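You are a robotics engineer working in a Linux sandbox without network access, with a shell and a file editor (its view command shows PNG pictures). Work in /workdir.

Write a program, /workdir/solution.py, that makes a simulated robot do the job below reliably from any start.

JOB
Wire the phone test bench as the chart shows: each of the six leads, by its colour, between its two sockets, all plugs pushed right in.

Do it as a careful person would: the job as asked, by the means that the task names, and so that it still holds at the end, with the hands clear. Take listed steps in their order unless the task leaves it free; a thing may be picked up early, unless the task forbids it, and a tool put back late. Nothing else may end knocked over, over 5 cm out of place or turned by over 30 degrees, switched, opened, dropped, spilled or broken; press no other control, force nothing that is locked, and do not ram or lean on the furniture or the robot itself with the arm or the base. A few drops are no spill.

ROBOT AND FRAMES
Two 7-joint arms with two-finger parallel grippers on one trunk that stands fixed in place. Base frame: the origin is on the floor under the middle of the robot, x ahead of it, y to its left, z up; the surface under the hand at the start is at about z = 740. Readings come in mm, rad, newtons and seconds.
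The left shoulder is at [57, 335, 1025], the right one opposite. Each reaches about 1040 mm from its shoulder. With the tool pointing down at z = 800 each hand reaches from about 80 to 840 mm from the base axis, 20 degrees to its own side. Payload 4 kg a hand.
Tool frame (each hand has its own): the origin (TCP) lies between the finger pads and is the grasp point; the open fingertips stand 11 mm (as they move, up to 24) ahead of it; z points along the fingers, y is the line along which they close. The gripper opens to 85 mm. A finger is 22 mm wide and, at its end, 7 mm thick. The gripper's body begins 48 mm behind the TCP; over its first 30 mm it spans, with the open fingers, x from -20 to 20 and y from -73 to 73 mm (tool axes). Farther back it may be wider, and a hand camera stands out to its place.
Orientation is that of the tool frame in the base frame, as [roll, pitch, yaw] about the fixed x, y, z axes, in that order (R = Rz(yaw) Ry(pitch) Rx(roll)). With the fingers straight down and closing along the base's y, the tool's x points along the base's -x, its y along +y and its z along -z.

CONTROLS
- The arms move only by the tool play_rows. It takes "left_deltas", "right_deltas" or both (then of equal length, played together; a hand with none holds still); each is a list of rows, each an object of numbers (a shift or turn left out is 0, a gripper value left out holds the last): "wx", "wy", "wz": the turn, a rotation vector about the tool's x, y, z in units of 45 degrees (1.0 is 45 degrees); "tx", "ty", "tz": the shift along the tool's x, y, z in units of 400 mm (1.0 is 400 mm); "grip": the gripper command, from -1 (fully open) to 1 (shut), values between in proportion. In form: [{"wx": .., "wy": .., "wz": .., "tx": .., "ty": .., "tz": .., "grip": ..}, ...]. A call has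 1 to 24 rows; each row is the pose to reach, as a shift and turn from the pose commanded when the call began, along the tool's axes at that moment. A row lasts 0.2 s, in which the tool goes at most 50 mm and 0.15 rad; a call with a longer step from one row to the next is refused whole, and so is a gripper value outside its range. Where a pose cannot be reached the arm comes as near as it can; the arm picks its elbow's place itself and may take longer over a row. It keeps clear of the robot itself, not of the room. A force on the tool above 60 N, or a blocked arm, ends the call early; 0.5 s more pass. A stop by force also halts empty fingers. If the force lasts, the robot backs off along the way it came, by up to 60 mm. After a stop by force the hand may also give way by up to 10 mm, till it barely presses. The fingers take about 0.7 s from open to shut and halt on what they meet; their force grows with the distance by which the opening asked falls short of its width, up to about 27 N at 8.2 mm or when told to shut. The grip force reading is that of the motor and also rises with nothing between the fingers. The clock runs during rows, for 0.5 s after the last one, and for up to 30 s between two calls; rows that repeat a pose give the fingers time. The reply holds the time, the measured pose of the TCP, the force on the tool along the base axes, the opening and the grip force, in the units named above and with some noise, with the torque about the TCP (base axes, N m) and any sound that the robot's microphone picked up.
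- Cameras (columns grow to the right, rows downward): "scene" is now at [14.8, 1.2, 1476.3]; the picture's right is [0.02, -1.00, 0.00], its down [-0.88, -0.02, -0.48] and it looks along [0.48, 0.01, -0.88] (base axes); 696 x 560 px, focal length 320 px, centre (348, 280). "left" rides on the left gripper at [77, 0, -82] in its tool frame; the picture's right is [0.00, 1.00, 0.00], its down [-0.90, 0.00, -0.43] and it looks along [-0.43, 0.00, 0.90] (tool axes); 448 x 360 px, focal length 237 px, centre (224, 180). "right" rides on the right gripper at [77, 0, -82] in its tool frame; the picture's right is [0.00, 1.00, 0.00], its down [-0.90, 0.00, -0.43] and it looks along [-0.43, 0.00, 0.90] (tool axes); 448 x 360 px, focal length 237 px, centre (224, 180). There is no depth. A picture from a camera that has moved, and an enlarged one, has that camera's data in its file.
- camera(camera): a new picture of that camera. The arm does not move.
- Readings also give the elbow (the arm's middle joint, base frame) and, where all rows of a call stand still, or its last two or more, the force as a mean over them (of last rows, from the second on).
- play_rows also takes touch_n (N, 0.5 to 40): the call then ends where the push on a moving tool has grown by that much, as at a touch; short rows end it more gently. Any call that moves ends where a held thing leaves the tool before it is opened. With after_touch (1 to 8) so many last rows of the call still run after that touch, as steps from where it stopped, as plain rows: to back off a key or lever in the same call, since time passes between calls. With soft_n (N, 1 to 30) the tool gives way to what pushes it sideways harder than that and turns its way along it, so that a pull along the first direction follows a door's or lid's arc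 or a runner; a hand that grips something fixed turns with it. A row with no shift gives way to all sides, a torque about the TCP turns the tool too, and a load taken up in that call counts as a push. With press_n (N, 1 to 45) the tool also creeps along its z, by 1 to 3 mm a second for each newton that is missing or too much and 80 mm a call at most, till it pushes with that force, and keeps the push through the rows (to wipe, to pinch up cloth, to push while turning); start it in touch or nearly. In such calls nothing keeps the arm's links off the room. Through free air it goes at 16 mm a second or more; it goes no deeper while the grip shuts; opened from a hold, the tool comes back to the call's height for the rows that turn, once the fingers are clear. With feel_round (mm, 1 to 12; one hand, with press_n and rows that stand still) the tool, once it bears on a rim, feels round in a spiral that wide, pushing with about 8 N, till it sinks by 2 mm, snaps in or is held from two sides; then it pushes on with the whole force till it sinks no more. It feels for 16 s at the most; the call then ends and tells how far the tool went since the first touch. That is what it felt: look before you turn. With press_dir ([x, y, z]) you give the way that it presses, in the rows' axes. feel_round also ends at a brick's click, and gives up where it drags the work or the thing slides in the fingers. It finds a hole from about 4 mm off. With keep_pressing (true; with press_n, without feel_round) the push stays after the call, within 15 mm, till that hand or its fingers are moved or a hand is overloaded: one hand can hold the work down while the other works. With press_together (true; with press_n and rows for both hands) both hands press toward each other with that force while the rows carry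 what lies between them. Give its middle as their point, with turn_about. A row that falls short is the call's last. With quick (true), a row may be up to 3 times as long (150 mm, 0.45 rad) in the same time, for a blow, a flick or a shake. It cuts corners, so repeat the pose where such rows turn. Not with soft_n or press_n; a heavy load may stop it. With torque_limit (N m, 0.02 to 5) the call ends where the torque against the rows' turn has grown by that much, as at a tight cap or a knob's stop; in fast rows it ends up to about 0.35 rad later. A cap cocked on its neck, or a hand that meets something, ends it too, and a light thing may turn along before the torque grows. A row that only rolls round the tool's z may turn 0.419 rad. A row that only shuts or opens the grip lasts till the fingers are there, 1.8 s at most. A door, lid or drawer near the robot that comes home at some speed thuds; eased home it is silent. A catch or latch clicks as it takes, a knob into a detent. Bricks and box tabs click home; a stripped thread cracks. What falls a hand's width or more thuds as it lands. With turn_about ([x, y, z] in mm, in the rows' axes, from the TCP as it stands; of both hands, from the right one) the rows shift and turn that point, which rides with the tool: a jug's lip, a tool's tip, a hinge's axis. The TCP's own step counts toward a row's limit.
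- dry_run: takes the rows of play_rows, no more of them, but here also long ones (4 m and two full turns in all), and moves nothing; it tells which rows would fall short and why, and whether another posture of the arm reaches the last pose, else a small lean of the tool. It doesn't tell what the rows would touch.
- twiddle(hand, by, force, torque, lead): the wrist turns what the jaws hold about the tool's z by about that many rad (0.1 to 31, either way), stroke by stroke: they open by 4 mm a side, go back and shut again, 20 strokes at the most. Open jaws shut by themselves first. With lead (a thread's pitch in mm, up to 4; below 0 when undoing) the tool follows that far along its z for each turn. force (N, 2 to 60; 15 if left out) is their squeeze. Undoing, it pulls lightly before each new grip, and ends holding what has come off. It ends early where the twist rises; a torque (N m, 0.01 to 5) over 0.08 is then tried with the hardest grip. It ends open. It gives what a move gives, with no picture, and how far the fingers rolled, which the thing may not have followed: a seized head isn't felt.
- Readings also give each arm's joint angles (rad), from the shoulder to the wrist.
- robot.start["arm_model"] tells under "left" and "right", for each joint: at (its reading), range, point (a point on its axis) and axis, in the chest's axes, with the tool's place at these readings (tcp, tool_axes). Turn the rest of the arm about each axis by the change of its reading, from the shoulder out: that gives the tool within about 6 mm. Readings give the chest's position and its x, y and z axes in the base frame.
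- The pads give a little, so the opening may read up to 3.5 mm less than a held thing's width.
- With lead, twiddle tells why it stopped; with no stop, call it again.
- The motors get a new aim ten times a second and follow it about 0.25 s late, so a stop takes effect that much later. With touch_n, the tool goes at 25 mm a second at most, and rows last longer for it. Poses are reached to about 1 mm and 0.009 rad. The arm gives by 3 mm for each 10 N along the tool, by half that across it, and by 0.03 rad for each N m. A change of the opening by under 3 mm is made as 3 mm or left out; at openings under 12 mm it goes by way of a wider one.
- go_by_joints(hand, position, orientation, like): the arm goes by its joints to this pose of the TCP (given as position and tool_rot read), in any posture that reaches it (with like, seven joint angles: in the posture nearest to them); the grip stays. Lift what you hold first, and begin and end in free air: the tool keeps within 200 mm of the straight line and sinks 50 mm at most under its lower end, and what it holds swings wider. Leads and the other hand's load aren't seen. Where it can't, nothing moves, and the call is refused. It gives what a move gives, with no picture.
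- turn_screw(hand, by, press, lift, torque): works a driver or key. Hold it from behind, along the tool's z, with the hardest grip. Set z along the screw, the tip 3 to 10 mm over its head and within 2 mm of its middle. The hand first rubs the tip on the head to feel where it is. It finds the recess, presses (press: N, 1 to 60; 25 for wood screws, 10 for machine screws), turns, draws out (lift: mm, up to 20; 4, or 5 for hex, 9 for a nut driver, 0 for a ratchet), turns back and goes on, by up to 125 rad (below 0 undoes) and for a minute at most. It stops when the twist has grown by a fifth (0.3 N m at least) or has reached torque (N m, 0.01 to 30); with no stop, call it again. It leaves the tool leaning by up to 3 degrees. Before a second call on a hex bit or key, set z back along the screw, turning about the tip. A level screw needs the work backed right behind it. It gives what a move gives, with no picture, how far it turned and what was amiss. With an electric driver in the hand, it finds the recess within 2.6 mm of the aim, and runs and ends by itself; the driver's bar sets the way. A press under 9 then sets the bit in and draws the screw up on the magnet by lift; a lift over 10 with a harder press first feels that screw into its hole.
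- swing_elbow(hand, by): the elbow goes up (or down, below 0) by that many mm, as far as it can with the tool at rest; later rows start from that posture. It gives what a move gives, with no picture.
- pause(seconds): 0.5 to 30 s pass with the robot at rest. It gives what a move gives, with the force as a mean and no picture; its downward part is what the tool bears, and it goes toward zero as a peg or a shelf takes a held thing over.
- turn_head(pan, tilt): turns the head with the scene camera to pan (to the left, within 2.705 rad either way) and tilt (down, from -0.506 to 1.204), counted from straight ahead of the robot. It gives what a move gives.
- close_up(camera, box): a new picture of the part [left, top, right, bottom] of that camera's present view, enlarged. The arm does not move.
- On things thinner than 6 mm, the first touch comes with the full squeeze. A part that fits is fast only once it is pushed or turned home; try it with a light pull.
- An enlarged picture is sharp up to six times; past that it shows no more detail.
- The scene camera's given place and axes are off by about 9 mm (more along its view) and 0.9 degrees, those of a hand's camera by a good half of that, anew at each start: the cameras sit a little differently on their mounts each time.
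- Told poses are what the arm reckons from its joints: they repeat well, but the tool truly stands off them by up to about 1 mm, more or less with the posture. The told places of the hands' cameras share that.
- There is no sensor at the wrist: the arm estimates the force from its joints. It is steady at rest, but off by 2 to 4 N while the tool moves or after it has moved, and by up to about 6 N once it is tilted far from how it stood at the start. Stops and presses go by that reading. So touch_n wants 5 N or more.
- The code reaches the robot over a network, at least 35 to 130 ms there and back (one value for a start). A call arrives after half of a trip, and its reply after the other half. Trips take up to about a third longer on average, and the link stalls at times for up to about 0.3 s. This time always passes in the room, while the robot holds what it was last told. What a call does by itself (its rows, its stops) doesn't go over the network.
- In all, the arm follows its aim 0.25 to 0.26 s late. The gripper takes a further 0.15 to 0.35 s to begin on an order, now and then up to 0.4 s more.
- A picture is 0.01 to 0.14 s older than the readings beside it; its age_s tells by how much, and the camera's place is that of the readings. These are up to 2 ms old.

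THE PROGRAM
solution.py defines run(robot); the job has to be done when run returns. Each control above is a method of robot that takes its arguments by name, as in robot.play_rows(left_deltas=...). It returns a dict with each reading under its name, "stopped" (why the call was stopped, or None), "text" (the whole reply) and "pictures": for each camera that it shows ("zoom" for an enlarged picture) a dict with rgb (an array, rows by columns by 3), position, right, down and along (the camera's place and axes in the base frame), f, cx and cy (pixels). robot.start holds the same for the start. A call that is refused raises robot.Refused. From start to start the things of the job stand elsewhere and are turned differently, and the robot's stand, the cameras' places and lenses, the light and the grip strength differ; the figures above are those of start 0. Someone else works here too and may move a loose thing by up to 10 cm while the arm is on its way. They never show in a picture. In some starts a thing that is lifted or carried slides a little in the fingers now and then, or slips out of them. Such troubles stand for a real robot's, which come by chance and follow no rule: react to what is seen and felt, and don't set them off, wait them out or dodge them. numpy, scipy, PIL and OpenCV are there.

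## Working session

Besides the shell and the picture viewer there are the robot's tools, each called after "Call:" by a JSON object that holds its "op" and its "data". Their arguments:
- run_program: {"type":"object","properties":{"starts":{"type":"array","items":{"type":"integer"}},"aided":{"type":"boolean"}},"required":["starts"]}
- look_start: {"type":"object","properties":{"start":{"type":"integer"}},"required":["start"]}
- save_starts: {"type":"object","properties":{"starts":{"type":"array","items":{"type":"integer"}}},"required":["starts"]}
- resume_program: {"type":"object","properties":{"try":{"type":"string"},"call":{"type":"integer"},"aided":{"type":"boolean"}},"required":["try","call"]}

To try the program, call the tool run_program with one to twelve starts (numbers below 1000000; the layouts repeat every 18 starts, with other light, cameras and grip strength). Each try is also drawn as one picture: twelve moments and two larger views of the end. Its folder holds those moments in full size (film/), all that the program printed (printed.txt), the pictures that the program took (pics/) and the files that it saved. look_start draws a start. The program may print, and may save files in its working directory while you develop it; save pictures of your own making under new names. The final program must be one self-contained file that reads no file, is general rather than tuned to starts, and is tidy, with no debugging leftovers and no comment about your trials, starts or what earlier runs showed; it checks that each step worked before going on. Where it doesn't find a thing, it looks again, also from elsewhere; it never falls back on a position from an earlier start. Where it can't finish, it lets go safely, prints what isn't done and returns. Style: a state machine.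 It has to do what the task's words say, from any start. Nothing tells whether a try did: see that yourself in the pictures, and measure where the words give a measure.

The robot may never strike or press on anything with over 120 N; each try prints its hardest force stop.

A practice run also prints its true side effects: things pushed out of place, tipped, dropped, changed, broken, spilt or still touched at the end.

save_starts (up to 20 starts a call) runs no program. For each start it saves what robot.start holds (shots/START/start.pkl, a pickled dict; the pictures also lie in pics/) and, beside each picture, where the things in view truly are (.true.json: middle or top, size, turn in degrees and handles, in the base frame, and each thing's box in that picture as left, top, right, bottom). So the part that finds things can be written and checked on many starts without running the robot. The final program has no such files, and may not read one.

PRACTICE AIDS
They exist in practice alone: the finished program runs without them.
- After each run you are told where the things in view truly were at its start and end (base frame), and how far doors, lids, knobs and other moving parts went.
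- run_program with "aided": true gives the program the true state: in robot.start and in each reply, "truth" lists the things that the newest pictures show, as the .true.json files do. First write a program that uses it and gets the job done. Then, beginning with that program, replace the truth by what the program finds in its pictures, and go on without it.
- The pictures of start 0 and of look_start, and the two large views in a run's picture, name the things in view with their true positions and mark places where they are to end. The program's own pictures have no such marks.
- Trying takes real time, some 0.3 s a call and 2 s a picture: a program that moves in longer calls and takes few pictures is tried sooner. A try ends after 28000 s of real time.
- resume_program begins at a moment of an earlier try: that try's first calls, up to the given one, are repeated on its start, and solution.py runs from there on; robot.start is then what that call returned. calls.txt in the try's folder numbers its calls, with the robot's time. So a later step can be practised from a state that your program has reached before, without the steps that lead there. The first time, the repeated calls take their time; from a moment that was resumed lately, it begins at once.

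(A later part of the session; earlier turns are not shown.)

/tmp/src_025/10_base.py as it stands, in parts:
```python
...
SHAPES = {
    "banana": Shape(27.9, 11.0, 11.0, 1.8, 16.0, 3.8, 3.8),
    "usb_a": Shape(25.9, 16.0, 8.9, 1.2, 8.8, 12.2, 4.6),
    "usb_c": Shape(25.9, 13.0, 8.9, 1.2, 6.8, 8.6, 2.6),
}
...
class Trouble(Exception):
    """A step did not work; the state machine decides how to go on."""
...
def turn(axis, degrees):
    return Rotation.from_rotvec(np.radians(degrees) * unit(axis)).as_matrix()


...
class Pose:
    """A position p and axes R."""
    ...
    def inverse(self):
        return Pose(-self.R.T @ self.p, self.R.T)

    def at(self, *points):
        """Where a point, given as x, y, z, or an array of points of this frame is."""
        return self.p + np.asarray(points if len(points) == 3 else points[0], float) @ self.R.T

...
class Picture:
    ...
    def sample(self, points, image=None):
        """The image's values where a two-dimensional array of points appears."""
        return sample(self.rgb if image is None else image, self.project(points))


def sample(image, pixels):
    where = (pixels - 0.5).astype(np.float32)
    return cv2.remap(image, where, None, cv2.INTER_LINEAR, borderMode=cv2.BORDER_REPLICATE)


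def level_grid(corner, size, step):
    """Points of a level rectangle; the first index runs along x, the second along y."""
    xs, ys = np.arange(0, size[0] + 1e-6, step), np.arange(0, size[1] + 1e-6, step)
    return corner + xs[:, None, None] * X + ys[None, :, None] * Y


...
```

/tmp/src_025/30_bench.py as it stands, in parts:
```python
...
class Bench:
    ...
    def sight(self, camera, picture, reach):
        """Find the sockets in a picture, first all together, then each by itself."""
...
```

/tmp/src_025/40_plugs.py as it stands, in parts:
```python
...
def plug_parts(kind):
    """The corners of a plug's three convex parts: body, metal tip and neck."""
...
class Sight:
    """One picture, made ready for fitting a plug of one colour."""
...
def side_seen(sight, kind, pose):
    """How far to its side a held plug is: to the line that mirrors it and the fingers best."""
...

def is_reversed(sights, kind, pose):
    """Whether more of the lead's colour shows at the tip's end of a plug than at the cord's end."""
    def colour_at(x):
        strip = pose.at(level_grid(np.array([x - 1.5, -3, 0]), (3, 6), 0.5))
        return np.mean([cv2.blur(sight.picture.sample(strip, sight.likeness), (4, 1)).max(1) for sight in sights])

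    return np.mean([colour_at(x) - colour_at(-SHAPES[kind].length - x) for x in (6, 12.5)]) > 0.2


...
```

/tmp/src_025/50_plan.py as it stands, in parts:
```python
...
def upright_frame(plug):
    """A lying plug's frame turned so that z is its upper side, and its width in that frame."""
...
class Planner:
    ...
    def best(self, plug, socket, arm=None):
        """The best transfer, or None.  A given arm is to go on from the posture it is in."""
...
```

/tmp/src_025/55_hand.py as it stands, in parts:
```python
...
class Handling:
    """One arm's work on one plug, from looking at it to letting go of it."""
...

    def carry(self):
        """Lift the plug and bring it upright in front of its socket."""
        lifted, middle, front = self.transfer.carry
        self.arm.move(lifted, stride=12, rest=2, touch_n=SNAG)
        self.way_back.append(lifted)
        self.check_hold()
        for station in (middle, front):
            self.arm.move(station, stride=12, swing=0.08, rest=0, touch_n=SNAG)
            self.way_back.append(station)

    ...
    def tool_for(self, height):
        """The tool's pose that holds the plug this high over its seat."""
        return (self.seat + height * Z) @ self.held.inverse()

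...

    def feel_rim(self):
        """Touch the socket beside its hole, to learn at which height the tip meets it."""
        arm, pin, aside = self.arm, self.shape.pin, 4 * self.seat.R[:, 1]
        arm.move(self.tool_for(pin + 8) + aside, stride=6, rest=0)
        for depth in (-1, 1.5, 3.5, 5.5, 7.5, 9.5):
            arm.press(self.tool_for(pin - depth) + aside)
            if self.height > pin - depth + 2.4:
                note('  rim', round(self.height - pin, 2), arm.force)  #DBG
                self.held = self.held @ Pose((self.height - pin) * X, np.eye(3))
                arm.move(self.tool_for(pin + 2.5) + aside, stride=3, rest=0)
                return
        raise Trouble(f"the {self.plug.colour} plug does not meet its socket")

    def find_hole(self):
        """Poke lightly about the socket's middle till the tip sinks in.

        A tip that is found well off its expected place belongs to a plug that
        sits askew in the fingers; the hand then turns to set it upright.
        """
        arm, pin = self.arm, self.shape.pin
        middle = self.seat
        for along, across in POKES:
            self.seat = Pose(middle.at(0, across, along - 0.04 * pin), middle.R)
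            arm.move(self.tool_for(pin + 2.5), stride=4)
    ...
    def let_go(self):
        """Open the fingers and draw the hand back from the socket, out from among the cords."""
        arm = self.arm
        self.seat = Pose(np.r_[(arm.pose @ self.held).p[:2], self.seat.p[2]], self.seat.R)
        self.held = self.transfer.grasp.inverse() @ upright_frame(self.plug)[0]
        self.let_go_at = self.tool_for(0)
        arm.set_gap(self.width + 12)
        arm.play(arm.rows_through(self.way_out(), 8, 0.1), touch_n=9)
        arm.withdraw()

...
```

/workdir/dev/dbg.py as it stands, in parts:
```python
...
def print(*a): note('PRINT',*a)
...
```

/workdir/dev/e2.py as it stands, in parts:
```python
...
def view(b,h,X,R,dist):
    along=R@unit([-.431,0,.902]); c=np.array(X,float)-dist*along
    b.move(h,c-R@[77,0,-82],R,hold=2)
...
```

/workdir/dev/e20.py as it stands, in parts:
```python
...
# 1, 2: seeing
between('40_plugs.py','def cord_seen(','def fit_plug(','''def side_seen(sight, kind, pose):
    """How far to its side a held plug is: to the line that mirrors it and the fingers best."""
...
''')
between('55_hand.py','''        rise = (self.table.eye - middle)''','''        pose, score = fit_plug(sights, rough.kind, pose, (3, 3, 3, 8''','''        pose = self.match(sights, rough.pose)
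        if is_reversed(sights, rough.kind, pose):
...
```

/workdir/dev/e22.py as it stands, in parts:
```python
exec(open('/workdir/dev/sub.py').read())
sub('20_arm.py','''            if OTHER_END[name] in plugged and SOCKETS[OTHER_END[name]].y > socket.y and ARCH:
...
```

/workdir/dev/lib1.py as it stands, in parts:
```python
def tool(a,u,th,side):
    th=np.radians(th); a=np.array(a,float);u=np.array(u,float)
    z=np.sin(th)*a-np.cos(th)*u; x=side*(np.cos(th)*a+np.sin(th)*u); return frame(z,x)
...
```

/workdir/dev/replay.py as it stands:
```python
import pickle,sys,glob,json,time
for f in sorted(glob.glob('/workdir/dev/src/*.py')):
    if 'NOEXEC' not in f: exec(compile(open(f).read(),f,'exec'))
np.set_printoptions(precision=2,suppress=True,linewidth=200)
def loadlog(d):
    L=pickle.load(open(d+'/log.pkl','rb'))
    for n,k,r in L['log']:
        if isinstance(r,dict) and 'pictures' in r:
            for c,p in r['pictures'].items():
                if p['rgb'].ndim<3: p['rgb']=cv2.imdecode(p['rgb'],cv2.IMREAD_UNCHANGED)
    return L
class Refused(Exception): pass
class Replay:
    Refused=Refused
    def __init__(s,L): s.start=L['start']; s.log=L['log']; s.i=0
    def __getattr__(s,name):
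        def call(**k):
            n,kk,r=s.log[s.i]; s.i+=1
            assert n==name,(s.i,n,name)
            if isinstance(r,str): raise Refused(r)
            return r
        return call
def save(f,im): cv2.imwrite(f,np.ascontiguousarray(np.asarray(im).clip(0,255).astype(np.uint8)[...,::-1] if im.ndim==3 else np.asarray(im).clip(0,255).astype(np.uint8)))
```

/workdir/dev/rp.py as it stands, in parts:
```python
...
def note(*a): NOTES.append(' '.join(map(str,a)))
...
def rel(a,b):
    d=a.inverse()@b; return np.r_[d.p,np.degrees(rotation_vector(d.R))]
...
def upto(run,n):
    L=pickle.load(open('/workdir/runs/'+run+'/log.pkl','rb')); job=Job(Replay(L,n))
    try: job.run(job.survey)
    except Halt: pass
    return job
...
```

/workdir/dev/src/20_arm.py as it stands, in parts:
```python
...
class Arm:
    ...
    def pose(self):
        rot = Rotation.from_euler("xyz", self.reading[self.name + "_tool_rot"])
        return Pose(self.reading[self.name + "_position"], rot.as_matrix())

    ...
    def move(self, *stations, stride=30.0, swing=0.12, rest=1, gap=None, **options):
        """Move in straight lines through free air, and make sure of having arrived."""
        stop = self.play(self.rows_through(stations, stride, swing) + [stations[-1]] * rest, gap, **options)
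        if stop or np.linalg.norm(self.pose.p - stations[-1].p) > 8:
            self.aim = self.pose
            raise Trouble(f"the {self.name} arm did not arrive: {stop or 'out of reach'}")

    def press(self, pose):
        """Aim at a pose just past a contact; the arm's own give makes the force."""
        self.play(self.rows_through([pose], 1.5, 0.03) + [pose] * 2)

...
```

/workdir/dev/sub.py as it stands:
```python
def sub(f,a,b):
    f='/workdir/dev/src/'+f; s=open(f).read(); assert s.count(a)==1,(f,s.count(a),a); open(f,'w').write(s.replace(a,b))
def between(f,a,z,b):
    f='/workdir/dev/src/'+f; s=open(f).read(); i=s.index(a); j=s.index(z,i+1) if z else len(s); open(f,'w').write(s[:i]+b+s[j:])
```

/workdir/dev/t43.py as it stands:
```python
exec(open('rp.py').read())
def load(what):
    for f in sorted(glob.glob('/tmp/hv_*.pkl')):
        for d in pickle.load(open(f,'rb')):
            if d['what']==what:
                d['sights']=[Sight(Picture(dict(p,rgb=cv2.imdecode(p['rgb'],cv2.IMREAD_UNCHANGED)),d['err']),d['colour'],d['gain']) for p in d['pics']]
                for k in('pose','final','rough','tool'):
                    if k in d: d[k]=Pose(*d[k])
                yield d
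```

```bash
cd /workdir/dev; python3 sm.py 025 -b | cut -c1-220; grep -h -B1 -A0 "PRINT" ../runs/025_*/notes.txt | grep PRINT | sort | uniq -c
```

```text
# 025_start43
red met.in l45 c1.3 (-106,132,-100) @51 f0.87 LAY(-178,184;0,0) p2(-1.3) P-0.3/17N
yel pho.plus r30 c3.8 (-49,-269,-90) @141 f0.91 LAY(-190,11;0,0) rim1.7 p4(0.5) P-0.2/15N
yel met.out r45 c1.4 (-170,45,165) @196 HI f0.93 pi-0.14/0.67 h2.0/.4 rim1.6 p2(-0.9) P10.4/18N? h-3.0/.8 wwwwwwww P7.2/19N? wwwwww P-0.6/19N
blu tes.out r45 c1.3 (-145,102,90) @349 f0.87 rim2.1 p2(-0.1) P4.2/19N? h-2.2/. ww P1.8/19N
blu pho.usb r45 c1.6 (-148,-324,-160) @400 HI f0.81 rim2.0 p6(0.1) P3.6/19N? h-2.0/.4 ww P2.5/19N !something is caught under the plug in phone usb 453
blu pho.usb r45 c1.6 (-148,-325,-160) @466 HI f0.78 replanned ('right', 45, 1.6491049087183476) rim2.0 p6(1.4) P3.7/16N? h-2.2/.2 w P2.1/16N !something is caught under the plug in phone usb 524
unplug blue call 537 937.9 regrip 16.0 LAY(-171,-342;0,35) rim1.3 p2(0.2) P-0.1/15N
blu pho.usb r45 c1.5 (-148,-381,-140) @580 HI f0.76 rim1.7 p5(-6.3) tilt -11.6 4.5 5.6 P5.2/19N? w P1.4/19N
gre sup.eart l45 c1.2 (-183,94,-95) @637 f0.85 p2(-2.1) tilt -1.4 11.5 10.4 P-0.0/16N
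bla pho.minu r53 c1.9 (-225,-307,-110) @764 f0.7 rim1.8 p4(1.4) P-0.2/16N !END 12 1436.5 1418 cpu 60
  seen: sup.usb -0.0/.38
# 025_start55
red sup.plus r45 c1.3 (-99,442,100) @51 f0.86 LAY(-164,9;0,-35) p2(-1.0) P-0.2/14N
red met.in l37 c1.8 (-119,14,-135) @98 HI f0.82 p2(-0.8) P4.4/19N? www P-0.5/19N
yel pho.plus r45 c2.3 (-88,-206,-90) @149 f0.9 LAY(-147,41;0,35) p9(-0.4) P0.2/16N
whi sup.usb r45 c1.5 (-57,-19,95) @260 f0.93 LAY(-222,320;0,70) p2(0.1) P0.2/16N
whi tes.in l45 c1.8 (-155,315,120) @307 HI f0.89 z7.54 replanned ('right', 61, 4.755677426279928) p8(-1.5) P-0.3/16N
blu tes.out r61 c2.5 (-130,-20,95) @373 f0.82 LAY(-204,-309;20,-70) h-1.8/.4 rim1.2 p2(-0.3) P-0.2/15N
blu pho.usb r61 c2.8 (-197,-332,-145) @419 HI f0.86 replanned ('right', 61, 2.7481020586587546) p2(-1.0) P-0.7/18N
bla sup.minu l45 c1.2 (-226,397,95) @548 f0.85 LAY(-188,-258;20,-70) p2(-1.9) P-0.3/17N
bla pho.minu r45 c3.0 (-193,-319,-105) @600 f0.73 p2(-0.1) P-0.1/15N !END 12 1274.3 1370 cpu 90
  seen: sup.usb 1.3/.34
# 025_start57
red sup.plus r45 c1.4 (-130,280,90) @51 f0.93 h2.2/2.1 LAY(-200,57;0,0) p2(-0.7) P0.0/14N
red met.in l45 c1.3 (-159,38,-160) @99 f0.85 z7.1 pi-0.1/0.65 p2(-0.2) P3.9/20N? ww P0.5/20N
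tug yellow right [ -52.15 -120.93   24.3 ] 106 call 153 264.5 pinched 2.9
yel met.out r45 c1.3 (-77,200,80) @257 f0.91 h2.2/2. rim-1.0 p2(-2.1) tilt -1.4 11.3 10.9 P0.2/16N
yel pho.plus r45 c1.8 (-175,-225,-145) @302 f0.9 rim-1.2 p2(-1.9) tilt -1.1 10.9 9.9 P-0.3/16N
blu tes.out r45 c1.3 (-129,57,95) @347 HI f0.82 h1.8/2.9 p3(-2.0) tilt -1.5 6.0 6.3 P-0.3/17N
gre sup.eart l45 c1.3 (-179,125,-85) @521 f0.77 p4(-2.5) tilt -2.0 12.9 12.9 P11.6/17N? wwwwwwww P9.1/17N? wwwwwwww P8.4/19N? h-2.0/.9 !the green plug has slid back between the fingers 580 !stop@585
gre ear.poin l37 c2.8 (-100,392,165) @637 f0.94 p2(-1.0) P0.2/17N !END 12 1164.4 1200 cpu 58
  seen: 
# 025_start58
red met.in l45 c1.3 (-116,126,-105) @51 f0.88 LAY(-178,184;0,35) p2(-1.8) P-0.2/15N
yel pho.plus r45 c1.8 (-80,-147,-95) @142 HI f0.89 LAY(-147,41;0,35) p2(-0.1) P3.6/20N? h-1.8/1.1 w P0.5/20N
yel met.out r45 c1.3 (-155,71,125) @194 HI f0.95 p2(-0.8) P5.1/19N? www P-0.2/19N
whi tes.in l45 c1.7 (-109,-169,-120) @286 f0.92 pi-0.18/0.53 p2(-1.8) tilt -1.1 6.4 6.4 P-0.6/17N
blu tes.out r53 c1.8 (-126,-22,100) @331 f0.79 LAY(-171,-342;0,35) p2(-0.5) P-0.3/17N
blu pho.usb r53 c2.0 (-151,-370,-140) @380 HI f0.82 rim1.2 p2(-1.5) P1.3/19N? h-2.5/0.2 w P0.1/19N
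gre ear.poin l37 c2.6 (-110,400,165) @564 f0.82 pi-0.23/0.5 p2(-1.3) P0.0/15N !END 12 1098.8 1146 cpu 51
  seen: 
# 025_start60
yel pho.plus r45 c1.8 (-77,-108,-95) @138 f0.9 LAY(-169,27;0,35) p2(-1.1) P-0.0/18N
yel met.out r45 c1.2 (-162,65,140) @187 f0.92 rim-1.4 p3(-2.5) tilt -2.0 11.1 10.7 P-0.2/16N
whi tes.in r45 c2.0 (-96,-423,-95) @235 f0.93 h2.0/1.3 LAY(-205,116;0,35) p2(-1.4) P-0.7/17N
whi sup.usb r45 c1.3 (-161,134,130) @284 HI f0.95 rim-2.9 !the white plug does not enter supply usb 355
bla pho.minu r45 c1.8 (-195,-305,-90) @630 f0.69 p2(-0.9) P-0.2/16N !END 12 1169.7 1307 cpu 55
  seen: sup.usb 1.5/.33
# 025_start61
red met.in l45 c1.3 (-106,131,-100) @51 f0.81 LAY(-164,199;0,0) p5(-0.4) P3.9/21N? ww P0.5/21N
red sup.plus l37 c2.5 (-135,239,140) @115 f0.79 p2(0.3) P3.9/20N? ww P0.1/20N
yel pho.plus r30 c3.8 (-49,-269,-90) @164 f0.97 replanned None !the yellow plug lies awkwardly 173
whi sup.usb r45 c1.2 (-84,-12,95) @177 f0.95 rim1.7 twist 9 twist -9 p7(0.0) P-0.3/19N
whi tes.in l30 c2.9 (-59,-175,-105) @231 f0.87 rim1.1 p2(-0.3) P3.5/20N? h-2.2/6.6 w P1.9/20N
blu pho.usb r45 c1.6 (-150,-317,-160) @325 HI f0.73 replanned ('right', 45, 1.6887848823747318) rim1.7 p9(-6.5) tilt -12.0 4.6 6.6 P6.0/16N? !stop@383 wwwww P-0.9/22N? !the blue plug slipped out of the fingers 394
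unplug blue call 402 715.5 regrip 16.0 h-1.8/.3 LAY(-171,-342;0,35) rim1.2 p2(-0.4) P0.0/16N
blu pho.usb r45 c1.6 (-150,-367,-145) @444 HI f0.78 p2(-3.7) tilt -5.6 4.8 5.1 P4.7/20N? wwwwwwww P-2.1/20N
yel pho.plus r30 c3.9 (-49,-268,-90) @592 f0.96 replanned ('right', 30, 4.111301122145489) LAY(-169,27;0,35) rim1.8 p4(1.2) P-0.3/15N
bla sup.minu r45 c1.5 (-239,258,110) @747 f0.74 rim1.1 p2(0.1) P4.8/19N? wwwwwww P0.8/19N
doubt phone usb call 810 1461.5 regrip 13.2 h-2.0/0.1 P-1.8/20N? !END 12 1507.0 1413 cpu 67
  seen: sup.usb 0.2/.39, pho.usb -0.8/.14, sup.usb 0.3/.38
# 025_start63
yel pho.plus r45 c1.4 (-68,-220,-90) @51 f0.91 h2.0/.3 LAY(-169,27;0,0) h2.0/0.2 p2(-3.0) tilt -2.8 11.2 10.1 P-0.2/17N
red sup.plus l37 c2.3 (-86,342,95) @143 f0.83 LAY(-190,40;0,0) p2(-1.3) P-0.0/17N
bla pho.minu r45 c1.7 (-176,-287,-85) @496 f0.82 h2.8/. p2(-0.9) P-0.2/16N
bla sup.minu r45 c1.3 (-200,274,110) @539 f0.69 p2(-1.9) P-0.2/17N !END 12 1021.9 1053 cpu 48
  seen: 
# 025_start64
red met.in l45 c1.2 (-114,78,-105) @51 HI f0.83 LAY(-178,184;0,0) p4(0.6) P4.6/19N? ww P0.2/19N
yel pho.plus r30 c3.8 (-49,-280,-90) @159 f0.79 LAY(-210,-6;0,35) p2(0.6) P0.1/15N
whi sup.usb r45 c1.3 (-139,110,80) @252 f0.9 twist 9 p3(-0.9) P5.6/20N? wwwwwwww P-1.2/20N
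whi tes.in l45 c1.3 (-130,-158,-125) @320 HI f0.88 pi-0.17/0.49 twist 9 p3(-0.7) P4.7/18N? wwwwwwww P2.8/22N? wwww P-3.4/22N
gre sup.eart l45 c1.3 (-227,83,-100) @393 f0.77 p2(-0.5) P4.5/19N? w P-0.2/19N
bla pho.minu r45 c1.4 (-103,-304,-95) @483 f0.6 pi-0.1/0.76 LAY(-188,200;0,35) p2(-0.8) P-0.2/17N
blu tes.out r45 c1.3 (-132,-65,100) @577 HI f0.68 twist 9 p3(-1.8) tilt -1.1 6.9 6.8 P6.5/17N? wwwwwwww P-1.6/17N
blu pho.usb r45 c1.5 (-51,-424,-100) @633 HI f0.72 rim-1.5 p2(-0.6) P0.2/16N !END 12 1192.2 1234 cpu 57
  seen: 
# 025_start65
red sup.plus l37 c2.7 (-57,348,90) @51 f0.86 LAY(-190,40;0,-35) p2(-0.0) P-0.1/17N
yel pho.plus l45 c1.1 (-74,-168,-85) @140 HI f0.88 LAY(-169,27;0,35) p2(-0.2) P0.0/17N
blu tes.out r45 c1.3 (-95,-70,85) @235 HI f0.67 rim-2.1 !the blue plug does not enter tester out 304
blu pho.usb r53 c2.9 (-75,-418,-110) @447 HI f0.89 rim-1.9 p3(-1.7) tilt -1.0 3.6 3.6 P0.2/14N
whi sup.usb r45 c1.2 (-153,-25,105) @493 f0.96 LAY(-185,-99;0,-35) p2(0.1) P-0.5/15N
bla sup.minu l53 c2.2 (-230,262,110) @631 f0.59 pi-0.09/0.6 p2(-0.0) P6.6/16N? wwwwww P1.2/16N !END 12 1201.5 1215 cpu 61
  seen: sup.usb 1.3/.26
# 025_start66
red met.in l45 c1.2 (-101,109,-90) @51 f0.85 LAY(-150,213;0,0) p2(-2.6) tilt -2.1 11.6 10.7 P0.1/15N
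yel pho.plus r45 c1.6 (-70,-150,-90) @145 f0.9 LAY(-190,11;0,0) p2(-0.3) P0.9/17N
yel met.out r30 c2.3 (-148,32,160) @194 HI f0.91 pi-0.22/0.54 !stop@204 !something is in the fingers' way 204
yel met.out r37 c2.0 (-153,29,155) @212 HI f0.82 pi-0.08/0.71 p3(-3.1) tilt -3.0 11.3 11.1 P0.3/16N
whi sup.usb r45 c1.3 (-235,70,95) @260 f0.86 p3(-2.0) tilt -1.6 6.4 6.5 P-0.5/15N
gre sup.eart l45 c1.2 (-185,87,-95) @447 f0.85 h2.5/.2 rim-1.1 p3(-3.6) tilt -3.9 11.4 11.2 P0.4/16N
bla sup.minu l45 c1.5 (-144,210,100) @579 f0.63 p2(-1.4) P0.1/17N !END 12 1090.7 1138 cpu 57
  seen: 
# 025_start68
red met.in l45 c1.2 (-110,70,-95) @51 f0.82 LAY(-164,199;0,35) p2(0.1) P-0.2/16N
yel pho.plus l37 c1.7 (-51,-177,-85) @142 HI f0.93 LAY(-147,41;0,35) p2(-1.0) P5.2/20N? wwwwwww P-0.9/20N
whi tes.in l45 c1.4 (-38,-445,-85) @250 f0.96 h2.0/.9 LAY(-222,98;0,-35) twist 9 twist -9 twist 9 twist -9 twist 9 p15(-2.3) tilt -2.1 6.9 7.3 P6.7/16N? h2.2/.8 wwwwwwww P2.9/18N? wwwwwwww P1.3/22N? wwwwwwww P0.5/22N? !t
unplug blue call 428 797.5 regrip 16.0 LAY(-204,-309;0,-70) rim1.1 p2(-0.1) P-0.7/18N
blu pho.usb l45 c1.7 (-179,-330,-145) @470 HI f0.86 h2.2/.8 twist 9 twist -9 p5(-3.8) tilt -5.7 4.3 4.5 P0.2/16N
gre ear.poin l45 c3.0 (-109,403,170) @564 f0.85 pi-0.22/0.48 !the green plug slipped out of the fingers 580
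whi sup.usb r45 c1.1 (-113,-57,100) @632 f0.97 LAY(-238,-43;0,70) p2(-0.4) P-0.6/16N
bla sup.minu r45 c1.7 (-206,272,110) @771 f0.68 !stop@785 !stop@right !stop@right
bla sup.minu l45 c3.2 (-134,279,130) @792 f0.81 p2(-1.6) P-0.1/18N !END 12 1549.7 1580 cpu 90
  seen: sup.usb 0.9/.28
# 025_start77
tug blue right [-49.67 -61.58  24.3 ] 96 call 227 378.1 pinched 2.8
red sup.plus r45 c1.2 (-206,361,110) @327 HI f0.89 LAY(-190,40;0,70) p2(-1.6) P5.2/20N? wwwwwwww P0.0/20N
bla pho.minu r61 c2.7 (-212,-315,-110) @554 f0.54 z7.15 rim1.5 p2(-0.5) P7.4/17N? h-1.8/.9 wwww P1.6/17N !END 12 1024.7 1126 cpu 74
  seen: sup.usb 1.5/.28, met.in 1.6/.51, ear.poi -0.1/.36
      1 PRINT    refused go_by_joints it found no way there; nothing moved
      1 PRINT    stopped 204 play_rows stopped in row 7 (right hand): the force on the tool changed by as much as was asked; the commanded pose now lies on the row's line, as far along as the tool got
      1 PRINT    stopped 383 play_rows stopped in row 10 (right hand): the held thing left the tool; the commanded pose is now the measured one
      1 PRINT    stopped 585 play_rows stopped in row 10 (left hand): the force on the tool changed by as much as was asked; the commanded pose now lies on the row's line, as far along as the tool got
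      1 PRINT    stopped 785 play_rows stopped in row 13 (right hand): the held thing left the tool; the commanded pose is now the measured one
     12 PRINT All twelve plugs are in.
      2 PRINT something is caught under the plug in phone usb
      1 PRINT something is in the fingers' way
      1 PRINT the blue plug does not enter tester out
      1 PRINT the blue plug slipped out of the fingers
      1 PRINT the green plug has slid back between the fingers
      1 PRINT the green plug slipped out of the fingers
      1 PRINT the right arm did not arrive: stopped in row 13 (right hand): the held thing left the tool; the commanded pose is now the measured one
      1 PRINT the white plug does not enter supply usb
      1 PRINT the white plug does not snap into tester in
      1 PRINT the yellow plug lies awkwardly
```

```bash
cd /workdir/runs; show(){ awk -v pat="$2" 'index($0,pat)==1{f=1;print;next} /^(==|plugs)/{f=0} f' $1/notes.txt | cut -c1-110 | head -${3:-40}; }; show 025_start64 "== white supply usb" 32; show 025_start60 "== white supply usb" 34;  show 025_start65 "== blue tester out" 18
```

```text
== white supply usb right 45 1.3 [-138.82  109.95    4.45] 80 floor 0.8 call 252 457.8
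  fine [-141.43  109.24    3.03] [0.01 0.01 1.  ] 0.9 moved [-2.6  -0.71 -1.42] flat 3.00704008734931 0.91
  grip 45 1.3 16.0 [-0.41 -0.22  0.  ] 0.96 None [ 3.55  0.   34.98]
  free [-145.48 -157.55    4.45] [-125, -109, -128] [True, True, True]
  hold [1.25 1.25 0.  ] 1.4 16.0 [0.1 0.2 2.5]
  crowd 0 1
  hold [-0.25  0.03  0.  ] 1.3 16.0 [-0.2 -0.3  2.1]
  socket [ 0.26  0.41 -0.  ] 0.93
  rim -0.28 [-2.2 -1.6  5.6]
  poke 4.0 0.75 [-1.7 -0.8  7.5]
  poke 7.5 0.84 [-3.7 -2.7 12.8]
  twist 9
  poke 7.5 2.11 [-0.9 -1.2  9.1]
  found 0 0.0 -0.9
  push 1.0 [-6.22  0.1   0.26] [-1.4 -3.6  4.9] False
  push -0.5 [-6.17 -0.    0.1 ] [-3.7 -4.9  8. ] False
  push -2.0 [-6.13  0.09  0.13] [-2.4 -3.2  8.8] False
  push -3.5 [-6.07  0.14  0.17] [-3.3 -3.8 11.4] False
  push -5.0 [-6.02  0.13  0.12] [-3.7 -4.1 12.5] False
  push -6.5 [-6.04  0.03 -0.01] [-4.  -4.4 13.7] False
  push -8.0 [-5.88 -0.03 -0.37] [-3.5 -3.3 14.8] False
  push -9.5 [-5.92 -0.03 -0.43] [-3.9 -3.6 16. ] False
  push -11.0 [-5.69 -0.09 -0.91] [-4.3 -4.  18. ] False
  push -12.5 [-5.64 -0.12 -1.06] [-3.6 -4.  19. ] False
  push -14.0 [-5.56  0.02 -1.29] [-2.9 -2.6 19.6] False
  hold [-0.25 -0.03  0.1 ] 1.2 16.0 [2.  0.5 0.9]
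  wiggle Y -4 6.0 [-1.3 -3.1 12.9] False
  wiggle Y 0 5.6 [-0.8 -2.2 12.2] False
  wiggle X 4 5.6 [ 0.3 -1.1 12. ] False
  wiggle X 0 4.1 [-0.4 -2.8  9.4] False
  wiggle Y 4 3.7 [-0.9 -2.  12.5] False
  wiggle Y 0 3.7 [-0.8 -3.3 11.9] False
== white supply usb right 45 1.3 [-160.51  133.97    4.45] 130 floor 4.4 call 284 535.2
  fine [-161.74  133.4     6.51] [ 0.01  1.   -0.  ] 0.95 moved [-1.23 -0.57  2.06] flat 6.505445020941806 0.9
  grip 53 4.8 9.2 [ 0.52 -0.18 -0.  ] 0.97 None [ 3.12 -0.   33.16]
  hold [ 1.   -0.19 -0.  ] -0.1 9.2 [2.3 2.4 0.2]
  crowd 0 1
  hold [-0.25  0.    0.  ] -0.2 9.2 [0.1 0.  0.8]
  socket [-0.67 -1.84 -0.  ] 0.97
  rim -2.88 [-2.7 -0.3  6.1]
  poke 4.0 0.33 [1.9 0.7 6.5]
  poke 4.0 -2.27 [-2.1 -1.  10.1]
  poke 4.0 -2.27 [-2.7 -0.1 10.1]
  poke 4.0 -2.09 [-2.9 -1.3 10.1]
  poke 4.0 -2.27 [-3.3 -0.6  9.6]
  poke 4.0 -0.07 [-0.5  0.5  7.3]
  poke 4.0 -2.17 [-2.7 -0.9 10.6]
  poke 4.0 0.03 [-0.3  0.8  6.3]
  poke 4.0 -2.37 [-3.4 -0.9 10.3]
  poke 4.0 -2.14 [-3.4 -1.8 10.3]
  poke 4.0 -2.17 [-3.1 -1.4 10.7]
  poke 4.0 -1.97 [-3.  -0.6 10.3]
  poke 4.0 -2.17 [-2.9 -1.1 10.2]
  poke 4.0 -1.97 [-2.9 -3.6 10. ]
  poke 4.0 -2.07 [-1.6 -0.9 10.3]
PRINT the white plug does not enter supply usb
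TROUBLE the white plug does not enter supply usb 355
  withdraw [ 0.   -0.73  0.69] None [1.8 2.1 0.5]
== white supply usb right 45 1.3 [-170.54  117.94    4.45] 130 floor 0.8 call 370 671.0
  fine [-170.75  115.73    3.6 ] [-0.39 -0.    0.92] 0.88 moved [-0.21 -2.21 -0.85] flat 4.9694803769311875 0.
  grip 45 1.3 16.0 [ 0.27 -0.61  0.  ] 0.96 None [ 6.68 -0.   32.55]
  hold [ 1.   -0.19  0.  ] -0.9 16.0 [ 0.8  1.1 -1. ]
  crowd 0 2
  hold [ 0.   -0.03  0.  ] -1.0 16.0 [ 0.  -1.  -0.8]
  socket [-0.59  0.75  0.  ] 0.92
  rim -0.48 [-1.3 -1.6  5.1]
== blue tester out right 45 1.3 [-94.97 -70.07   4.45] 85 floor 4.4 call 235 431.2
  fine [-96.28 -71.52   4.39] [0.02 0.15 0.99] 0.67 moved [-1.32 -1.45 -0.06] flat 4.640349455915157 0.76
  grip 45 1.3 16.0 [ 0.05 -0.51 -0.  ] 0.74 None [ 0.5   0.   37.52]
  free [ -85.82 -423.76    4.45] [-115, -99, -119] [True, True, True]
  hold [0.75 0.37 0.  ] -0.4 16.0 [-0.2 -0.6  1.9]
  crowd 0 1
  hold [0.25 0.03 0.  ] 0.5 16.0 [-0.9 -2.9  0.1]
  socket [-0.87 -0.22  0.  ] 0.88
  rim -2.14 [-1.4 -1.6  6.3]
  poke 4.0 -1.75 [-4.1 -3.5  8.6]
  poke 4.0 -1.55 [-5.  -3.3  8.4]
  poke 4.0 -1.75 [-3.  -2.4  9. ]
  poke 4.0 -2.33 [-4.1 -2.5 10.4]
  poke 4.0 -2.23 [-2.7 -3.3 10.6]
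  poke 4.0 -1.91 [-4.  -6.1  8.6]
  poke 4.0 -1.65 [-4.6 -5.   9.1]
  poke 4.0 -1.75 [-3.8 -4.4 10.4]
  poke 4.0 -1.91 [-4.2 -4.8  9.1]
```

```bash
cd /workdir/dev; cat pv.py | head -30; python3 - <<'E'
import pickle
for run,a,b in (('025_start65',235,305),('025_start60',284,356),('025_start64',252,300)):
    L=pickle.load(open('/workdir/runs/'+run+'/log.pkl','rb'))['log']
    print(run,[i for i in range(a,b) if L[i][0] in('close_up','camera')])
E
```

```text
# python3 pv.py run idx idx ... : montage of the pictures at/after those log indices
exec(open('replay.py').read())
def pics(run,ids,cols=4,out='/tmp/a.png'):
    L=pickle.load(open(glob.glob('/workdir/runs/'+run)[0]+'/log.pkl','rb'))['log']; ims=[]
    for i in ids:
        n=1
        if isinstance(i,tuple): i,n=i
        while n:
            if isinstance(L[i][2],dict) and L[i][0] in('close_up','camera'):
                c,p=list(L[i][2]['pictures'].items())[0]; im=cv2.imdecode(p['rgb'],cv2.IMREAD_UNCHANGED)
                if im.shape[1]==448: im=im[::-1,::-1]
                im=cv2.resize(im,(448,360),interpolation=cv2.INTER_AREA).copy(); cv2.putText(im,f'{run[-2:]}:{i}',(3,14),0,0.5,(255,0,255)); ims.append(im); n-=1
            i+=1
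    return ims
def sheet(ims,cols=4,out='/tmp/a.png'):
    while len(ims)%cols: ims.append(ims[0]*0)
    save(out,np.vstack([np.hstack(ims[i:i+cols]) for i in range(0,len(ims),cols)]))
if __name__=='__main__':
    ims=[]
    for a in sys.argv[1:]:
        if 'start' in a: run=a
        else: ims+=pics(run,[tuple(map(int,a.split('+'))) if '+' in a else int(a)])
    sheet(ims)
025_start65 [238, 240, 243, 247, 251, 252]
025_start60 [287, 289, 292, 296, 302, 303]
025_start64 [255, 257, 260, 264, 268, 269, 291]
```

```bash
cd /workdir/dev; python3 pv.py 025_start65 243+4 025_start60 292+4 025_start64 260+4
```

```text
(no output)
```

View /tmp/a.png

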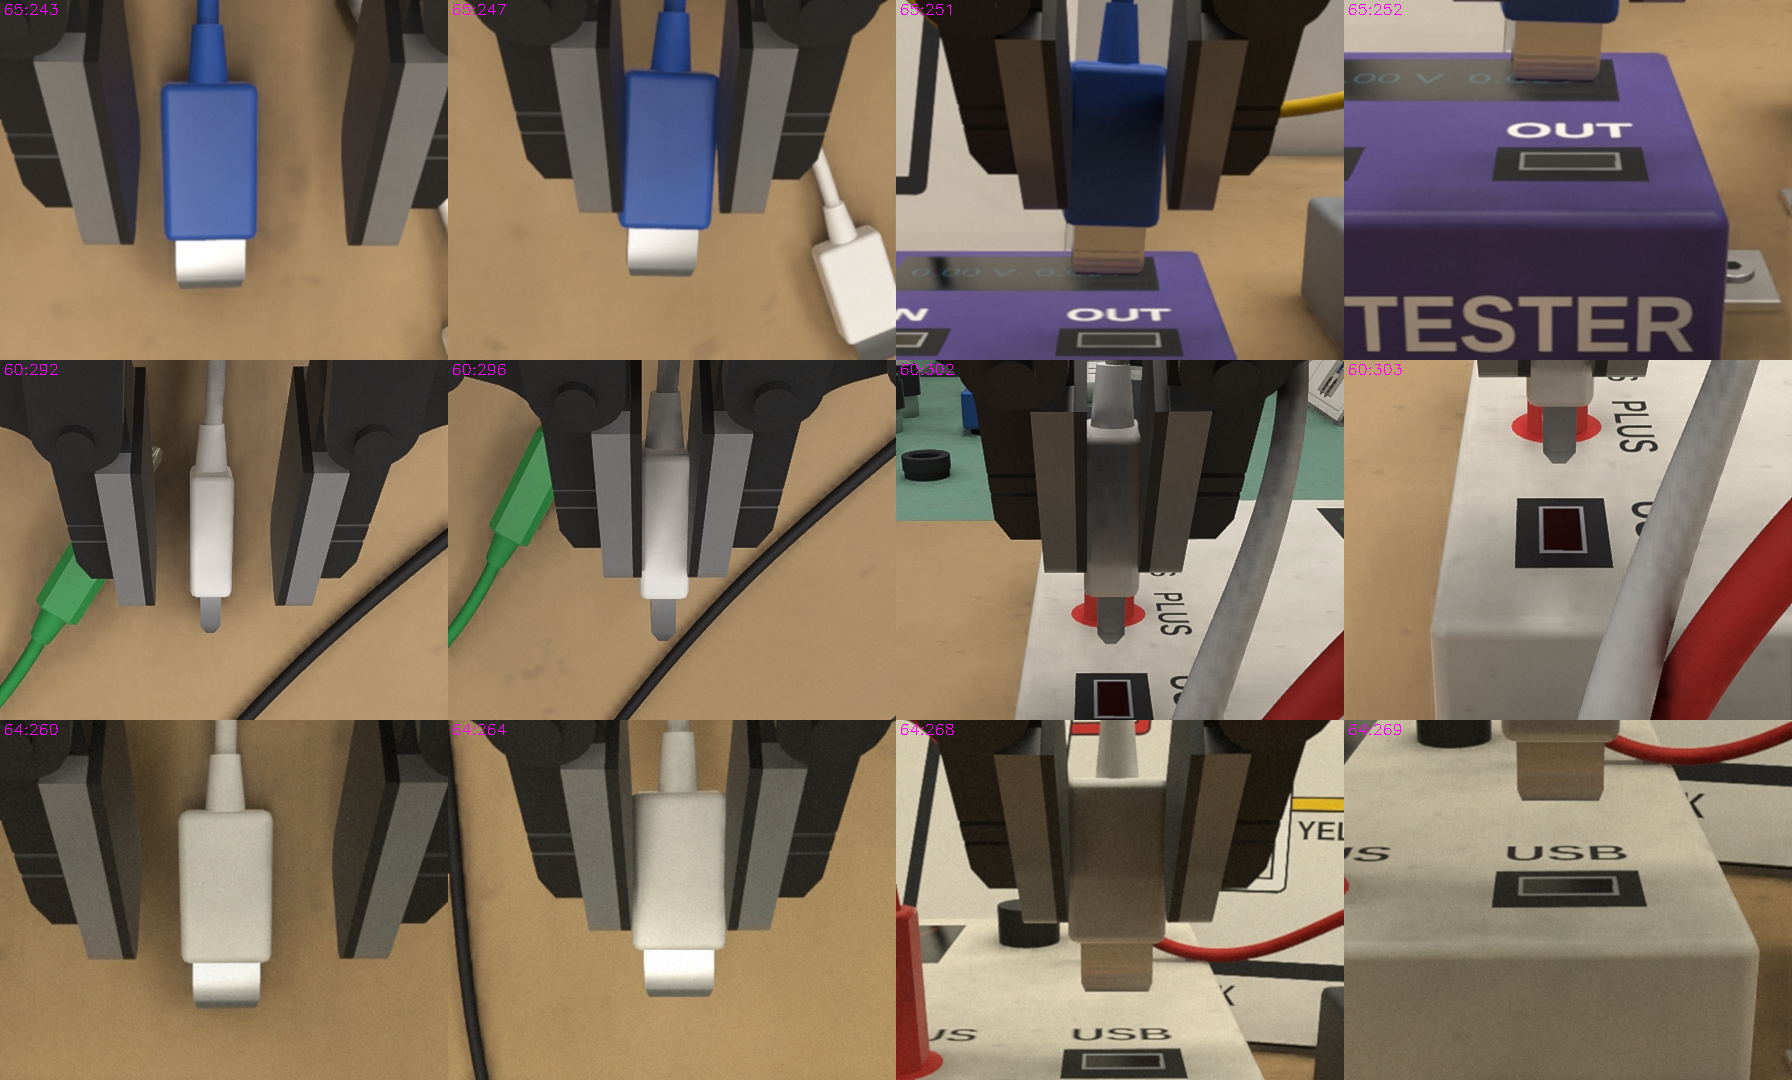

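```bash
cd /workdir/dev; cat > hv2.py <<'E'
# harvest check_hold sights from runs, with the lateral misfit once the plug is in the hole
import os,sys
exec(open('rp.py').read())
OUT=[]
def pack(s): return dict(s.picture.data,rgb=cv2.imencode('.png',s.picture.rgb)[1])
_init=Sight.__init__
def init(s,picture,colour,gain): _init(s,picture,colour,gain); s.colour=colour; s.gain=np.array(gain)
Sight.__init__=init
last={}
_ss=slide_seen
def slide_seen(sight,kind,pose,roll): last['h']=(sight,pose,roll); return _ss(sight,kind,pose,roll)
_ch=Handling.check_hold
def check_hold(self):
    _ch(self); sight,pose,roll=last.pop('h'); tool=sight.picture.told@self.arm.mount.inverse(); new=tool@self.held
    OUT.append(dict(what='hold',run=RUN,call=len(self.arm.robot.log),arm=self.arm.name,colour=self.plug.colour,kind=self.plug.kind,pics=[pack(sight)],err=self.arm.cameras.error[self.arm.name],gain=sight.gain,pose=(pose.p,pose.R),final=(new.p,new.R),roll=roll,tool=(tool.p,tool.R),gap=self.arm.gap,width=self.width,by=sys._getframe(1).f_code.co_name,middle=self.arm.middles[-1],median=np.median(self.arm.middles)))
Handling.check_hold=check_hold
_fh=Handling.find_hole
def find_hole(self):
    m=self.seat; d=OUT[-1]; n=len(self.arm.robot.log); _fh(self); d['found']=(self.seat.p-m.p)@m.R; d['pokes']=len(self.arm.robot.log)-n; d['seat']=(m.p,m.R)
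Handling.find_hole=find_hole
_lg=Handling.let_go
def let_go(self):
    d=[d for d in OUT if d['by']=='line_up'][-1]
    if 'seat' in d and 'home' not in d: d['home']=(Pose(*d['seat']).inverse()@self.arm.pose@Pose(*d['tool']).inverse()@Pose(*d['final'])).p
    _lg(self)
Handling.let_go=let_go
for RUN in sys.argv[1:]:
    OUT.clear(); job=upto(RUN,len(pickle.load(open('/workdir/runs/'+RUN+'/log.pkl','rb'))['log']))
    pickle.dump(OUT,open(f'/tmp/hv_{RUN}.pkl','wb')); print(RUN,len(OUT),len(job.robot.log),flush=True)
E
mkdir -p /tmp/old_hv; mv /tmp/hv_023* /tmp/old_hv/; R=($(cd ../runs; ls -d 025_*)); export SRC=/tmp/src_025; (OMP_NUM_THREADS=1 python3 hv2.py ${R[@]:0:6} > /tmp/o1.txt 2>&1 & OMP_NUM_THREADS=1 python3 hv2.py ${R[@]:6} > /tmp/o2.txt 2>&1; wait); grep ^025 /tmp/o1.txt /tmp/o2.txt | tr '\n' ' '
```

```text
/tmp/o1.txt:025_start43 37 823 /tmp/o1.txt:025_start55 25 653 /tmp/o1.txt:025_start57 30 690 /tmp/o1.txt:025_start58 27 616 /tmp/o1.txt:025_start60 26 681 /tmp/o1.txt:025_start61 36 845 /tmp/o2.txt:025_start63 24 592 /tmp/o2.txt:025_start64 30 686 /tmp/o2.txt:025_start65 27 689 /tmp/o2.txt:025_start66 24 631 /tmp/o2.txt:025_start68 35 843 /tmp/o2.txt:025_start77 26 607 
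```

```bash
cd /workdir/dev; cat > t53.py <<'E'
exec(open('t43.py').read())
def tip_seen(sight, kind, pose, roll):
    shape, step = SHAPES[kind], 0.1
    half = (plug_parts(kind)[1] @ turn(X, roll).T)[:, 1].max()
    ys, sides = np.arange(-10, 10.01, step), np.arange(-2.5, 2.51, step)
    strip = pose.at(level_grid(np.array([1.5, -10, 0]), (shape.pin - 3.5, 20), step))
    slopes = ndimage.gaussian_filter1d(sight.picture.sample(strip, sight.tones), 2.0, axis=1, order=1)
    edges = np.minimum(np.linalg.norm(slopes, axis=-1), 0.15).mean(0)
    shown = np.sqrt(np.interp(sides - half, ys, edges) * np.interp(sides + half, ys, edges))
    return sides[np.argmax(shown)], shown.max()
R=[]
for d in load('hold'):
    if d['by']!='line_up': continue
    s,q=tip_seen(d['sights'][0],d['kind'],d['final'],d['roll'])
    R.append((d['run'][-2:],d['call'],d['colour'],d['kind'],d['roll'],round(s,1),round(q,2),round(d['middle']-d['median'],1),d.get('pokes'),d.get('found',np.full(3,np.nan))[1].round(1),d.get('home',np.full(3,np.nan))[1].round(1)))
A=np.array([(r[5],r[6],r[7],r[9],r[10]) for r in R],float); print(len(A)); print(np.nanpercentile(A,[2,10,50,90,98],axis=0))
ok=~np.isnan(A).any(1); print(np.corrcoef(A[ok].T))
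for r in R:
    if abs(r[5])>0.65 or (r[8] or 99)>9: print(*r)
E
python3 t53.py
```

```text
154
[[-1.19  0.13 -0.69 -1.4  -1.31]
 [-0.7   0.14 -0.2  -0.7  -0.74]
 [-0.1   0.15 -0.   -0.1  -0.1 ]
 [ 0.4   0.15  0.1   0.69  0.7 ]
 [ 0.79  0.15  0.2   1.5   1.31]]
[[ 1.   -0.16  0.21 -0.6  -0.53]
 [-0.16  1.   -0.    0.25  0.26]
 [ 0.21 -0.    1.   -0.08 -0.06]
 [-0.6   0.25 -0.08  1.    0.91]
 [-0.53  0.26 -0.06  0.91  1.  ]]
43 366 blue usb_a 0 -0.8 0.15 -0.7 3 0.2 -0.4
43 417 blue usb_c 0 0.4 0.15 0.0 15 -0.8 nan
43 490 blue usb_c 0 0.4 0.15 0.0 15 -0.7 nan
43 554 blue usb_a 0 0.7 0.15 -0.2 3 -0.9 -1.4
43 597 blue usb_c 0 0.1 0.15 -0.2 13 -0.3 -0.5
55 172 yellow banana 0 0.5 0.15 -0.1 24 -1.4 -1.3
55 329 white usb_a 90 0.2 0.1 -0.2 21 -1.9 -2.2
55 482 green banana 0 -0.7 0.14 -0.1 3 0.6 0.9
55 618 black banana 0 0.7 0.15 0.0 3 -1.2 -1.1
57 538 green banana 0 0.7 0.15 0.0 8 0.1 nan
57 655 green banana 0 0.8 0.15 0.1 3 -0.2 -0.1
58 489 black banana 0 -0.2 0.15 -0.1 10 0.1 -0.1
58 539 green banana 0 -0.7 0.15 0.0 3 0.6 0.7
60 68 red banana 0 -1.3 0.15 0.1 3 0.4 0.1
60 161 yellow banana 0 -0.7 0.15 0.0 3 1.2 1.2
60 204 yellow banana 0 -1.0 0.15 0.0 7 0.7 0.6
60 257 white usb_a 0 -0.7 0.15 -0.7 3 0.3 0.5
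60 303 white usb_a 90 -0.7 0.12 0.0 None nan nan
60 388 white usb_a 0 -1.3 0.15 -0.8 3 0.1 0.2
60 604 black banana 0 -0.8 0.15 0.2 3 0.4 0.3
60 647 black banana 45 -1.0 0.15 -0.2 3 1.5 1.3
61 72 red banana 0 0.1 0.15 0.0 10 0.3 0.6
61 132 red banana 0 -0.8 0.15 0.0 3 0.4 0.3
61 194 white usb_a 0 0.4 0.15 -0.2 12 -0.3 -0.5
61 346 blue usb_c 0 -0.7 0.15 -1.0 25 1.7 nan
61 716 black banana 0 1.0 0.14 0.8 10 -0.8 -0.5
63 428 green banana 0 -0.8 0.15 0.2 3 0.6 0.4
64 130 red banana 0 -1.2 0.15 0.1 3 0.7 0.4
64 224 yellow banana 0 -0.7 0.15 0.0 3 0.6 0.4
64 337 white usb_a 0 0.7 0.15 -0.1 4 -0.7 -0.4
65 252 blue usb_a 0 -1.7 0.15 0.1 None nan nan
65 648 black banana 45 -0.8 0.15 -0.1 3 0.3 -0.1
68 273 white usb_a 0 0.3 0.15 0.0 29 -1.6 nan
77 257 blue usb_c 0 0.8 0.13 -0.2 9 -0.3 -0.3
77 571 black banana 45 1.1 0.14 -0.1 3 -0.9 -0.6
```

```bash
cd /workdir/dev; cat > e23.py <<'E'
exec(open('/workdir/dev/sub.py').read())
sub('40_plugs.py','''def is_reversed(''','''def tip_seen(sight, kind, pose, roll):
    """How far to the side of that line the plug's tip is: to where both its edges show best."""
    half, step = (plug_parts(kind)[1] @ turn(X, roll).T)[:, 1].max(), 0.1
    strip = level_grid(np.array([1.5, -10, 0]), (SHAPES[kind].pin - 3.5, 20), step)
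    slopes = ndimage.gaussian_filter1d(sight.picture.sample(pose.at(strip), sight.tones), 2.0, axis=1, order=1)
    edges = np.minimum(np.linalg.norm(slopes, axis=-1), 0.15).mean(0)
    ys, sides = strip[0, :, 1], np.arange(-2.5, 2.5, step)
    shown = ndimage.gaussian_filter1d(np.interp(sides - half, ys, edges) * np.interp(sides + half, ys, edges), 2)
    return sides[np.argmax(shown)]


def is_reversed(''')
between('55_hand.py','''    def check_hold(self):''','''    def carry(self):''','''    def check_hold(self):
        """See where the plug sits in the fingers now; sideways only while its tip is in view."""
        arm, kind, pin = self.arm, self.plug.kind, self.shape.pin
        if not self.holding:
            raise Trouble(f"the {self.plug.colour} plug slipped out of the fingers")
        sight, tool = self.sight((arm.pose @ self.held).at([(pin + 4, 0, 0), (-self.shape.length, 0, 0)]), 9)
        along, sideways = self.held.R[:, 0], self.held.R[:, 1]
        tip_in_view = np.linalg.norm((tool @ self.held).p - self.seat.p) > pin + 5
        old = self.held  #DBG
        if tip_in_view:
            centred = Pose(self.held.p * (1, 0, 1), self.held.R)
            arm.middles.append(side_seen(sight, kind, tool @ centred))
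            self.held = centred + np.median(arm.middles) * sideways
        self.held += slide_seen(sight, kind, tool @ self.held, self.roll) * along
        if tip_in_view:
            self.held += 0.8 * tip_seen(sight, kind, tool @ self.held, self.roll) * sideways
        note('  hold', rel(old, self.held)[:3], round(arm.middles[-1], 1), arm.gap, arm.force)  #DBG

''')
between('55_hand.py','''    def feel_rim(self):''','''    def find_hole(self):''','''    def feel_rim(self):
        """Touch the socket beside its hole, to learn at which height the tip meets it."""
        height = self.touch_beside(4)
        if height < -1.2:   # the tip may have slid into the hole
            height = max(height, self.touch_beside(-4))
        note('  rim', round(height, 2), self.arm.force)  #DBG
        if height < -8:
            raise Trouble(f"the {self.plug.colour} plug does not meet its socket")
        self.held += height * self.held.R[:, 0]

    def touch_beside(self, side):
        """How much higher than expected the tip comes to bear, this far to the side of the hole."""
        arm, pin, aside = self.arm, self.shape.pin, side * self.seat.R[:, 1]
        arm.move(self.tool_for(pin + 8) + aside, stride=6, rest=0)
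        for depth in (-1, 1.5, 3.5, 5.5, 7.5, 9.5):
            arm.press(self.tool_for(pin - depth) + aside)
            if self.height > pin - depth + 2.4:
                break
        height = self.height - pin
        arm.move(self.tool_for(pin + max(height, 0) + 2.5) + aside, stride=3, rest=0)
        return height

''')
sub('55_hand.py','''        self.held = self.transfer.grasp.inverse() @ upright_frame(self.plug)[0]
''','''        as_gripped = self.transfer.grasp.inverse() @ upright_frame(self.plug)[0]
        self.held = as_gripped + (self.held.p - as_gripped.p) * Y
''')
E
python3 e23.py; ./build.sh; cat > t54.py <<'E'
exec(open('t43.py').read())
R=[]
for d in load('hold'):
    if d['by']=='line_up' and 'found' in d: R.append((tip_seen(d['sights'][0],d['kind'],d['final'],d['roll']),d['found'][1],d['kind']=='banana'))
A=np.array(R)
for k in (0,1):
    B=A[A[:,2]==k]; print(len(B),np.polyfit(B[:,0],B[:,1],1),[round(np.std(B[:,1]+w*B[:,0]),2) for w in (0,0.5,0.8,1)])
E
python3 t54.py; python3 - <<'E'
import pickle
for run,a,b in (('025_start43',400,530),('025_start61',325,400)):
    L=pickle.load(open('/workdir/runs/'+run+'/log.pkl','rb'))['log']
    print(run,[i for i in range(a,b) if L[i][0] in('close_up','camera')])
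E
```

```text
built
55 [-0.72 -0.12] [np.float64(0.67), np.float64(0.62), np.float64(0.61), np.float64(0.62)]
97 [-1.   -0.01] [np.float64(0.57), np.float64(0.43), np.float64(0.39), np.float64(0.38)]
025_start43 [403, 405, 408, 412, 416, 417, 445, 462, 463, 464, 465, 471, 473, 480, 484, 489, 490, 517]
025_start61 [328, 330, 337, 341, 345, 346, 381, 398, 399]
```

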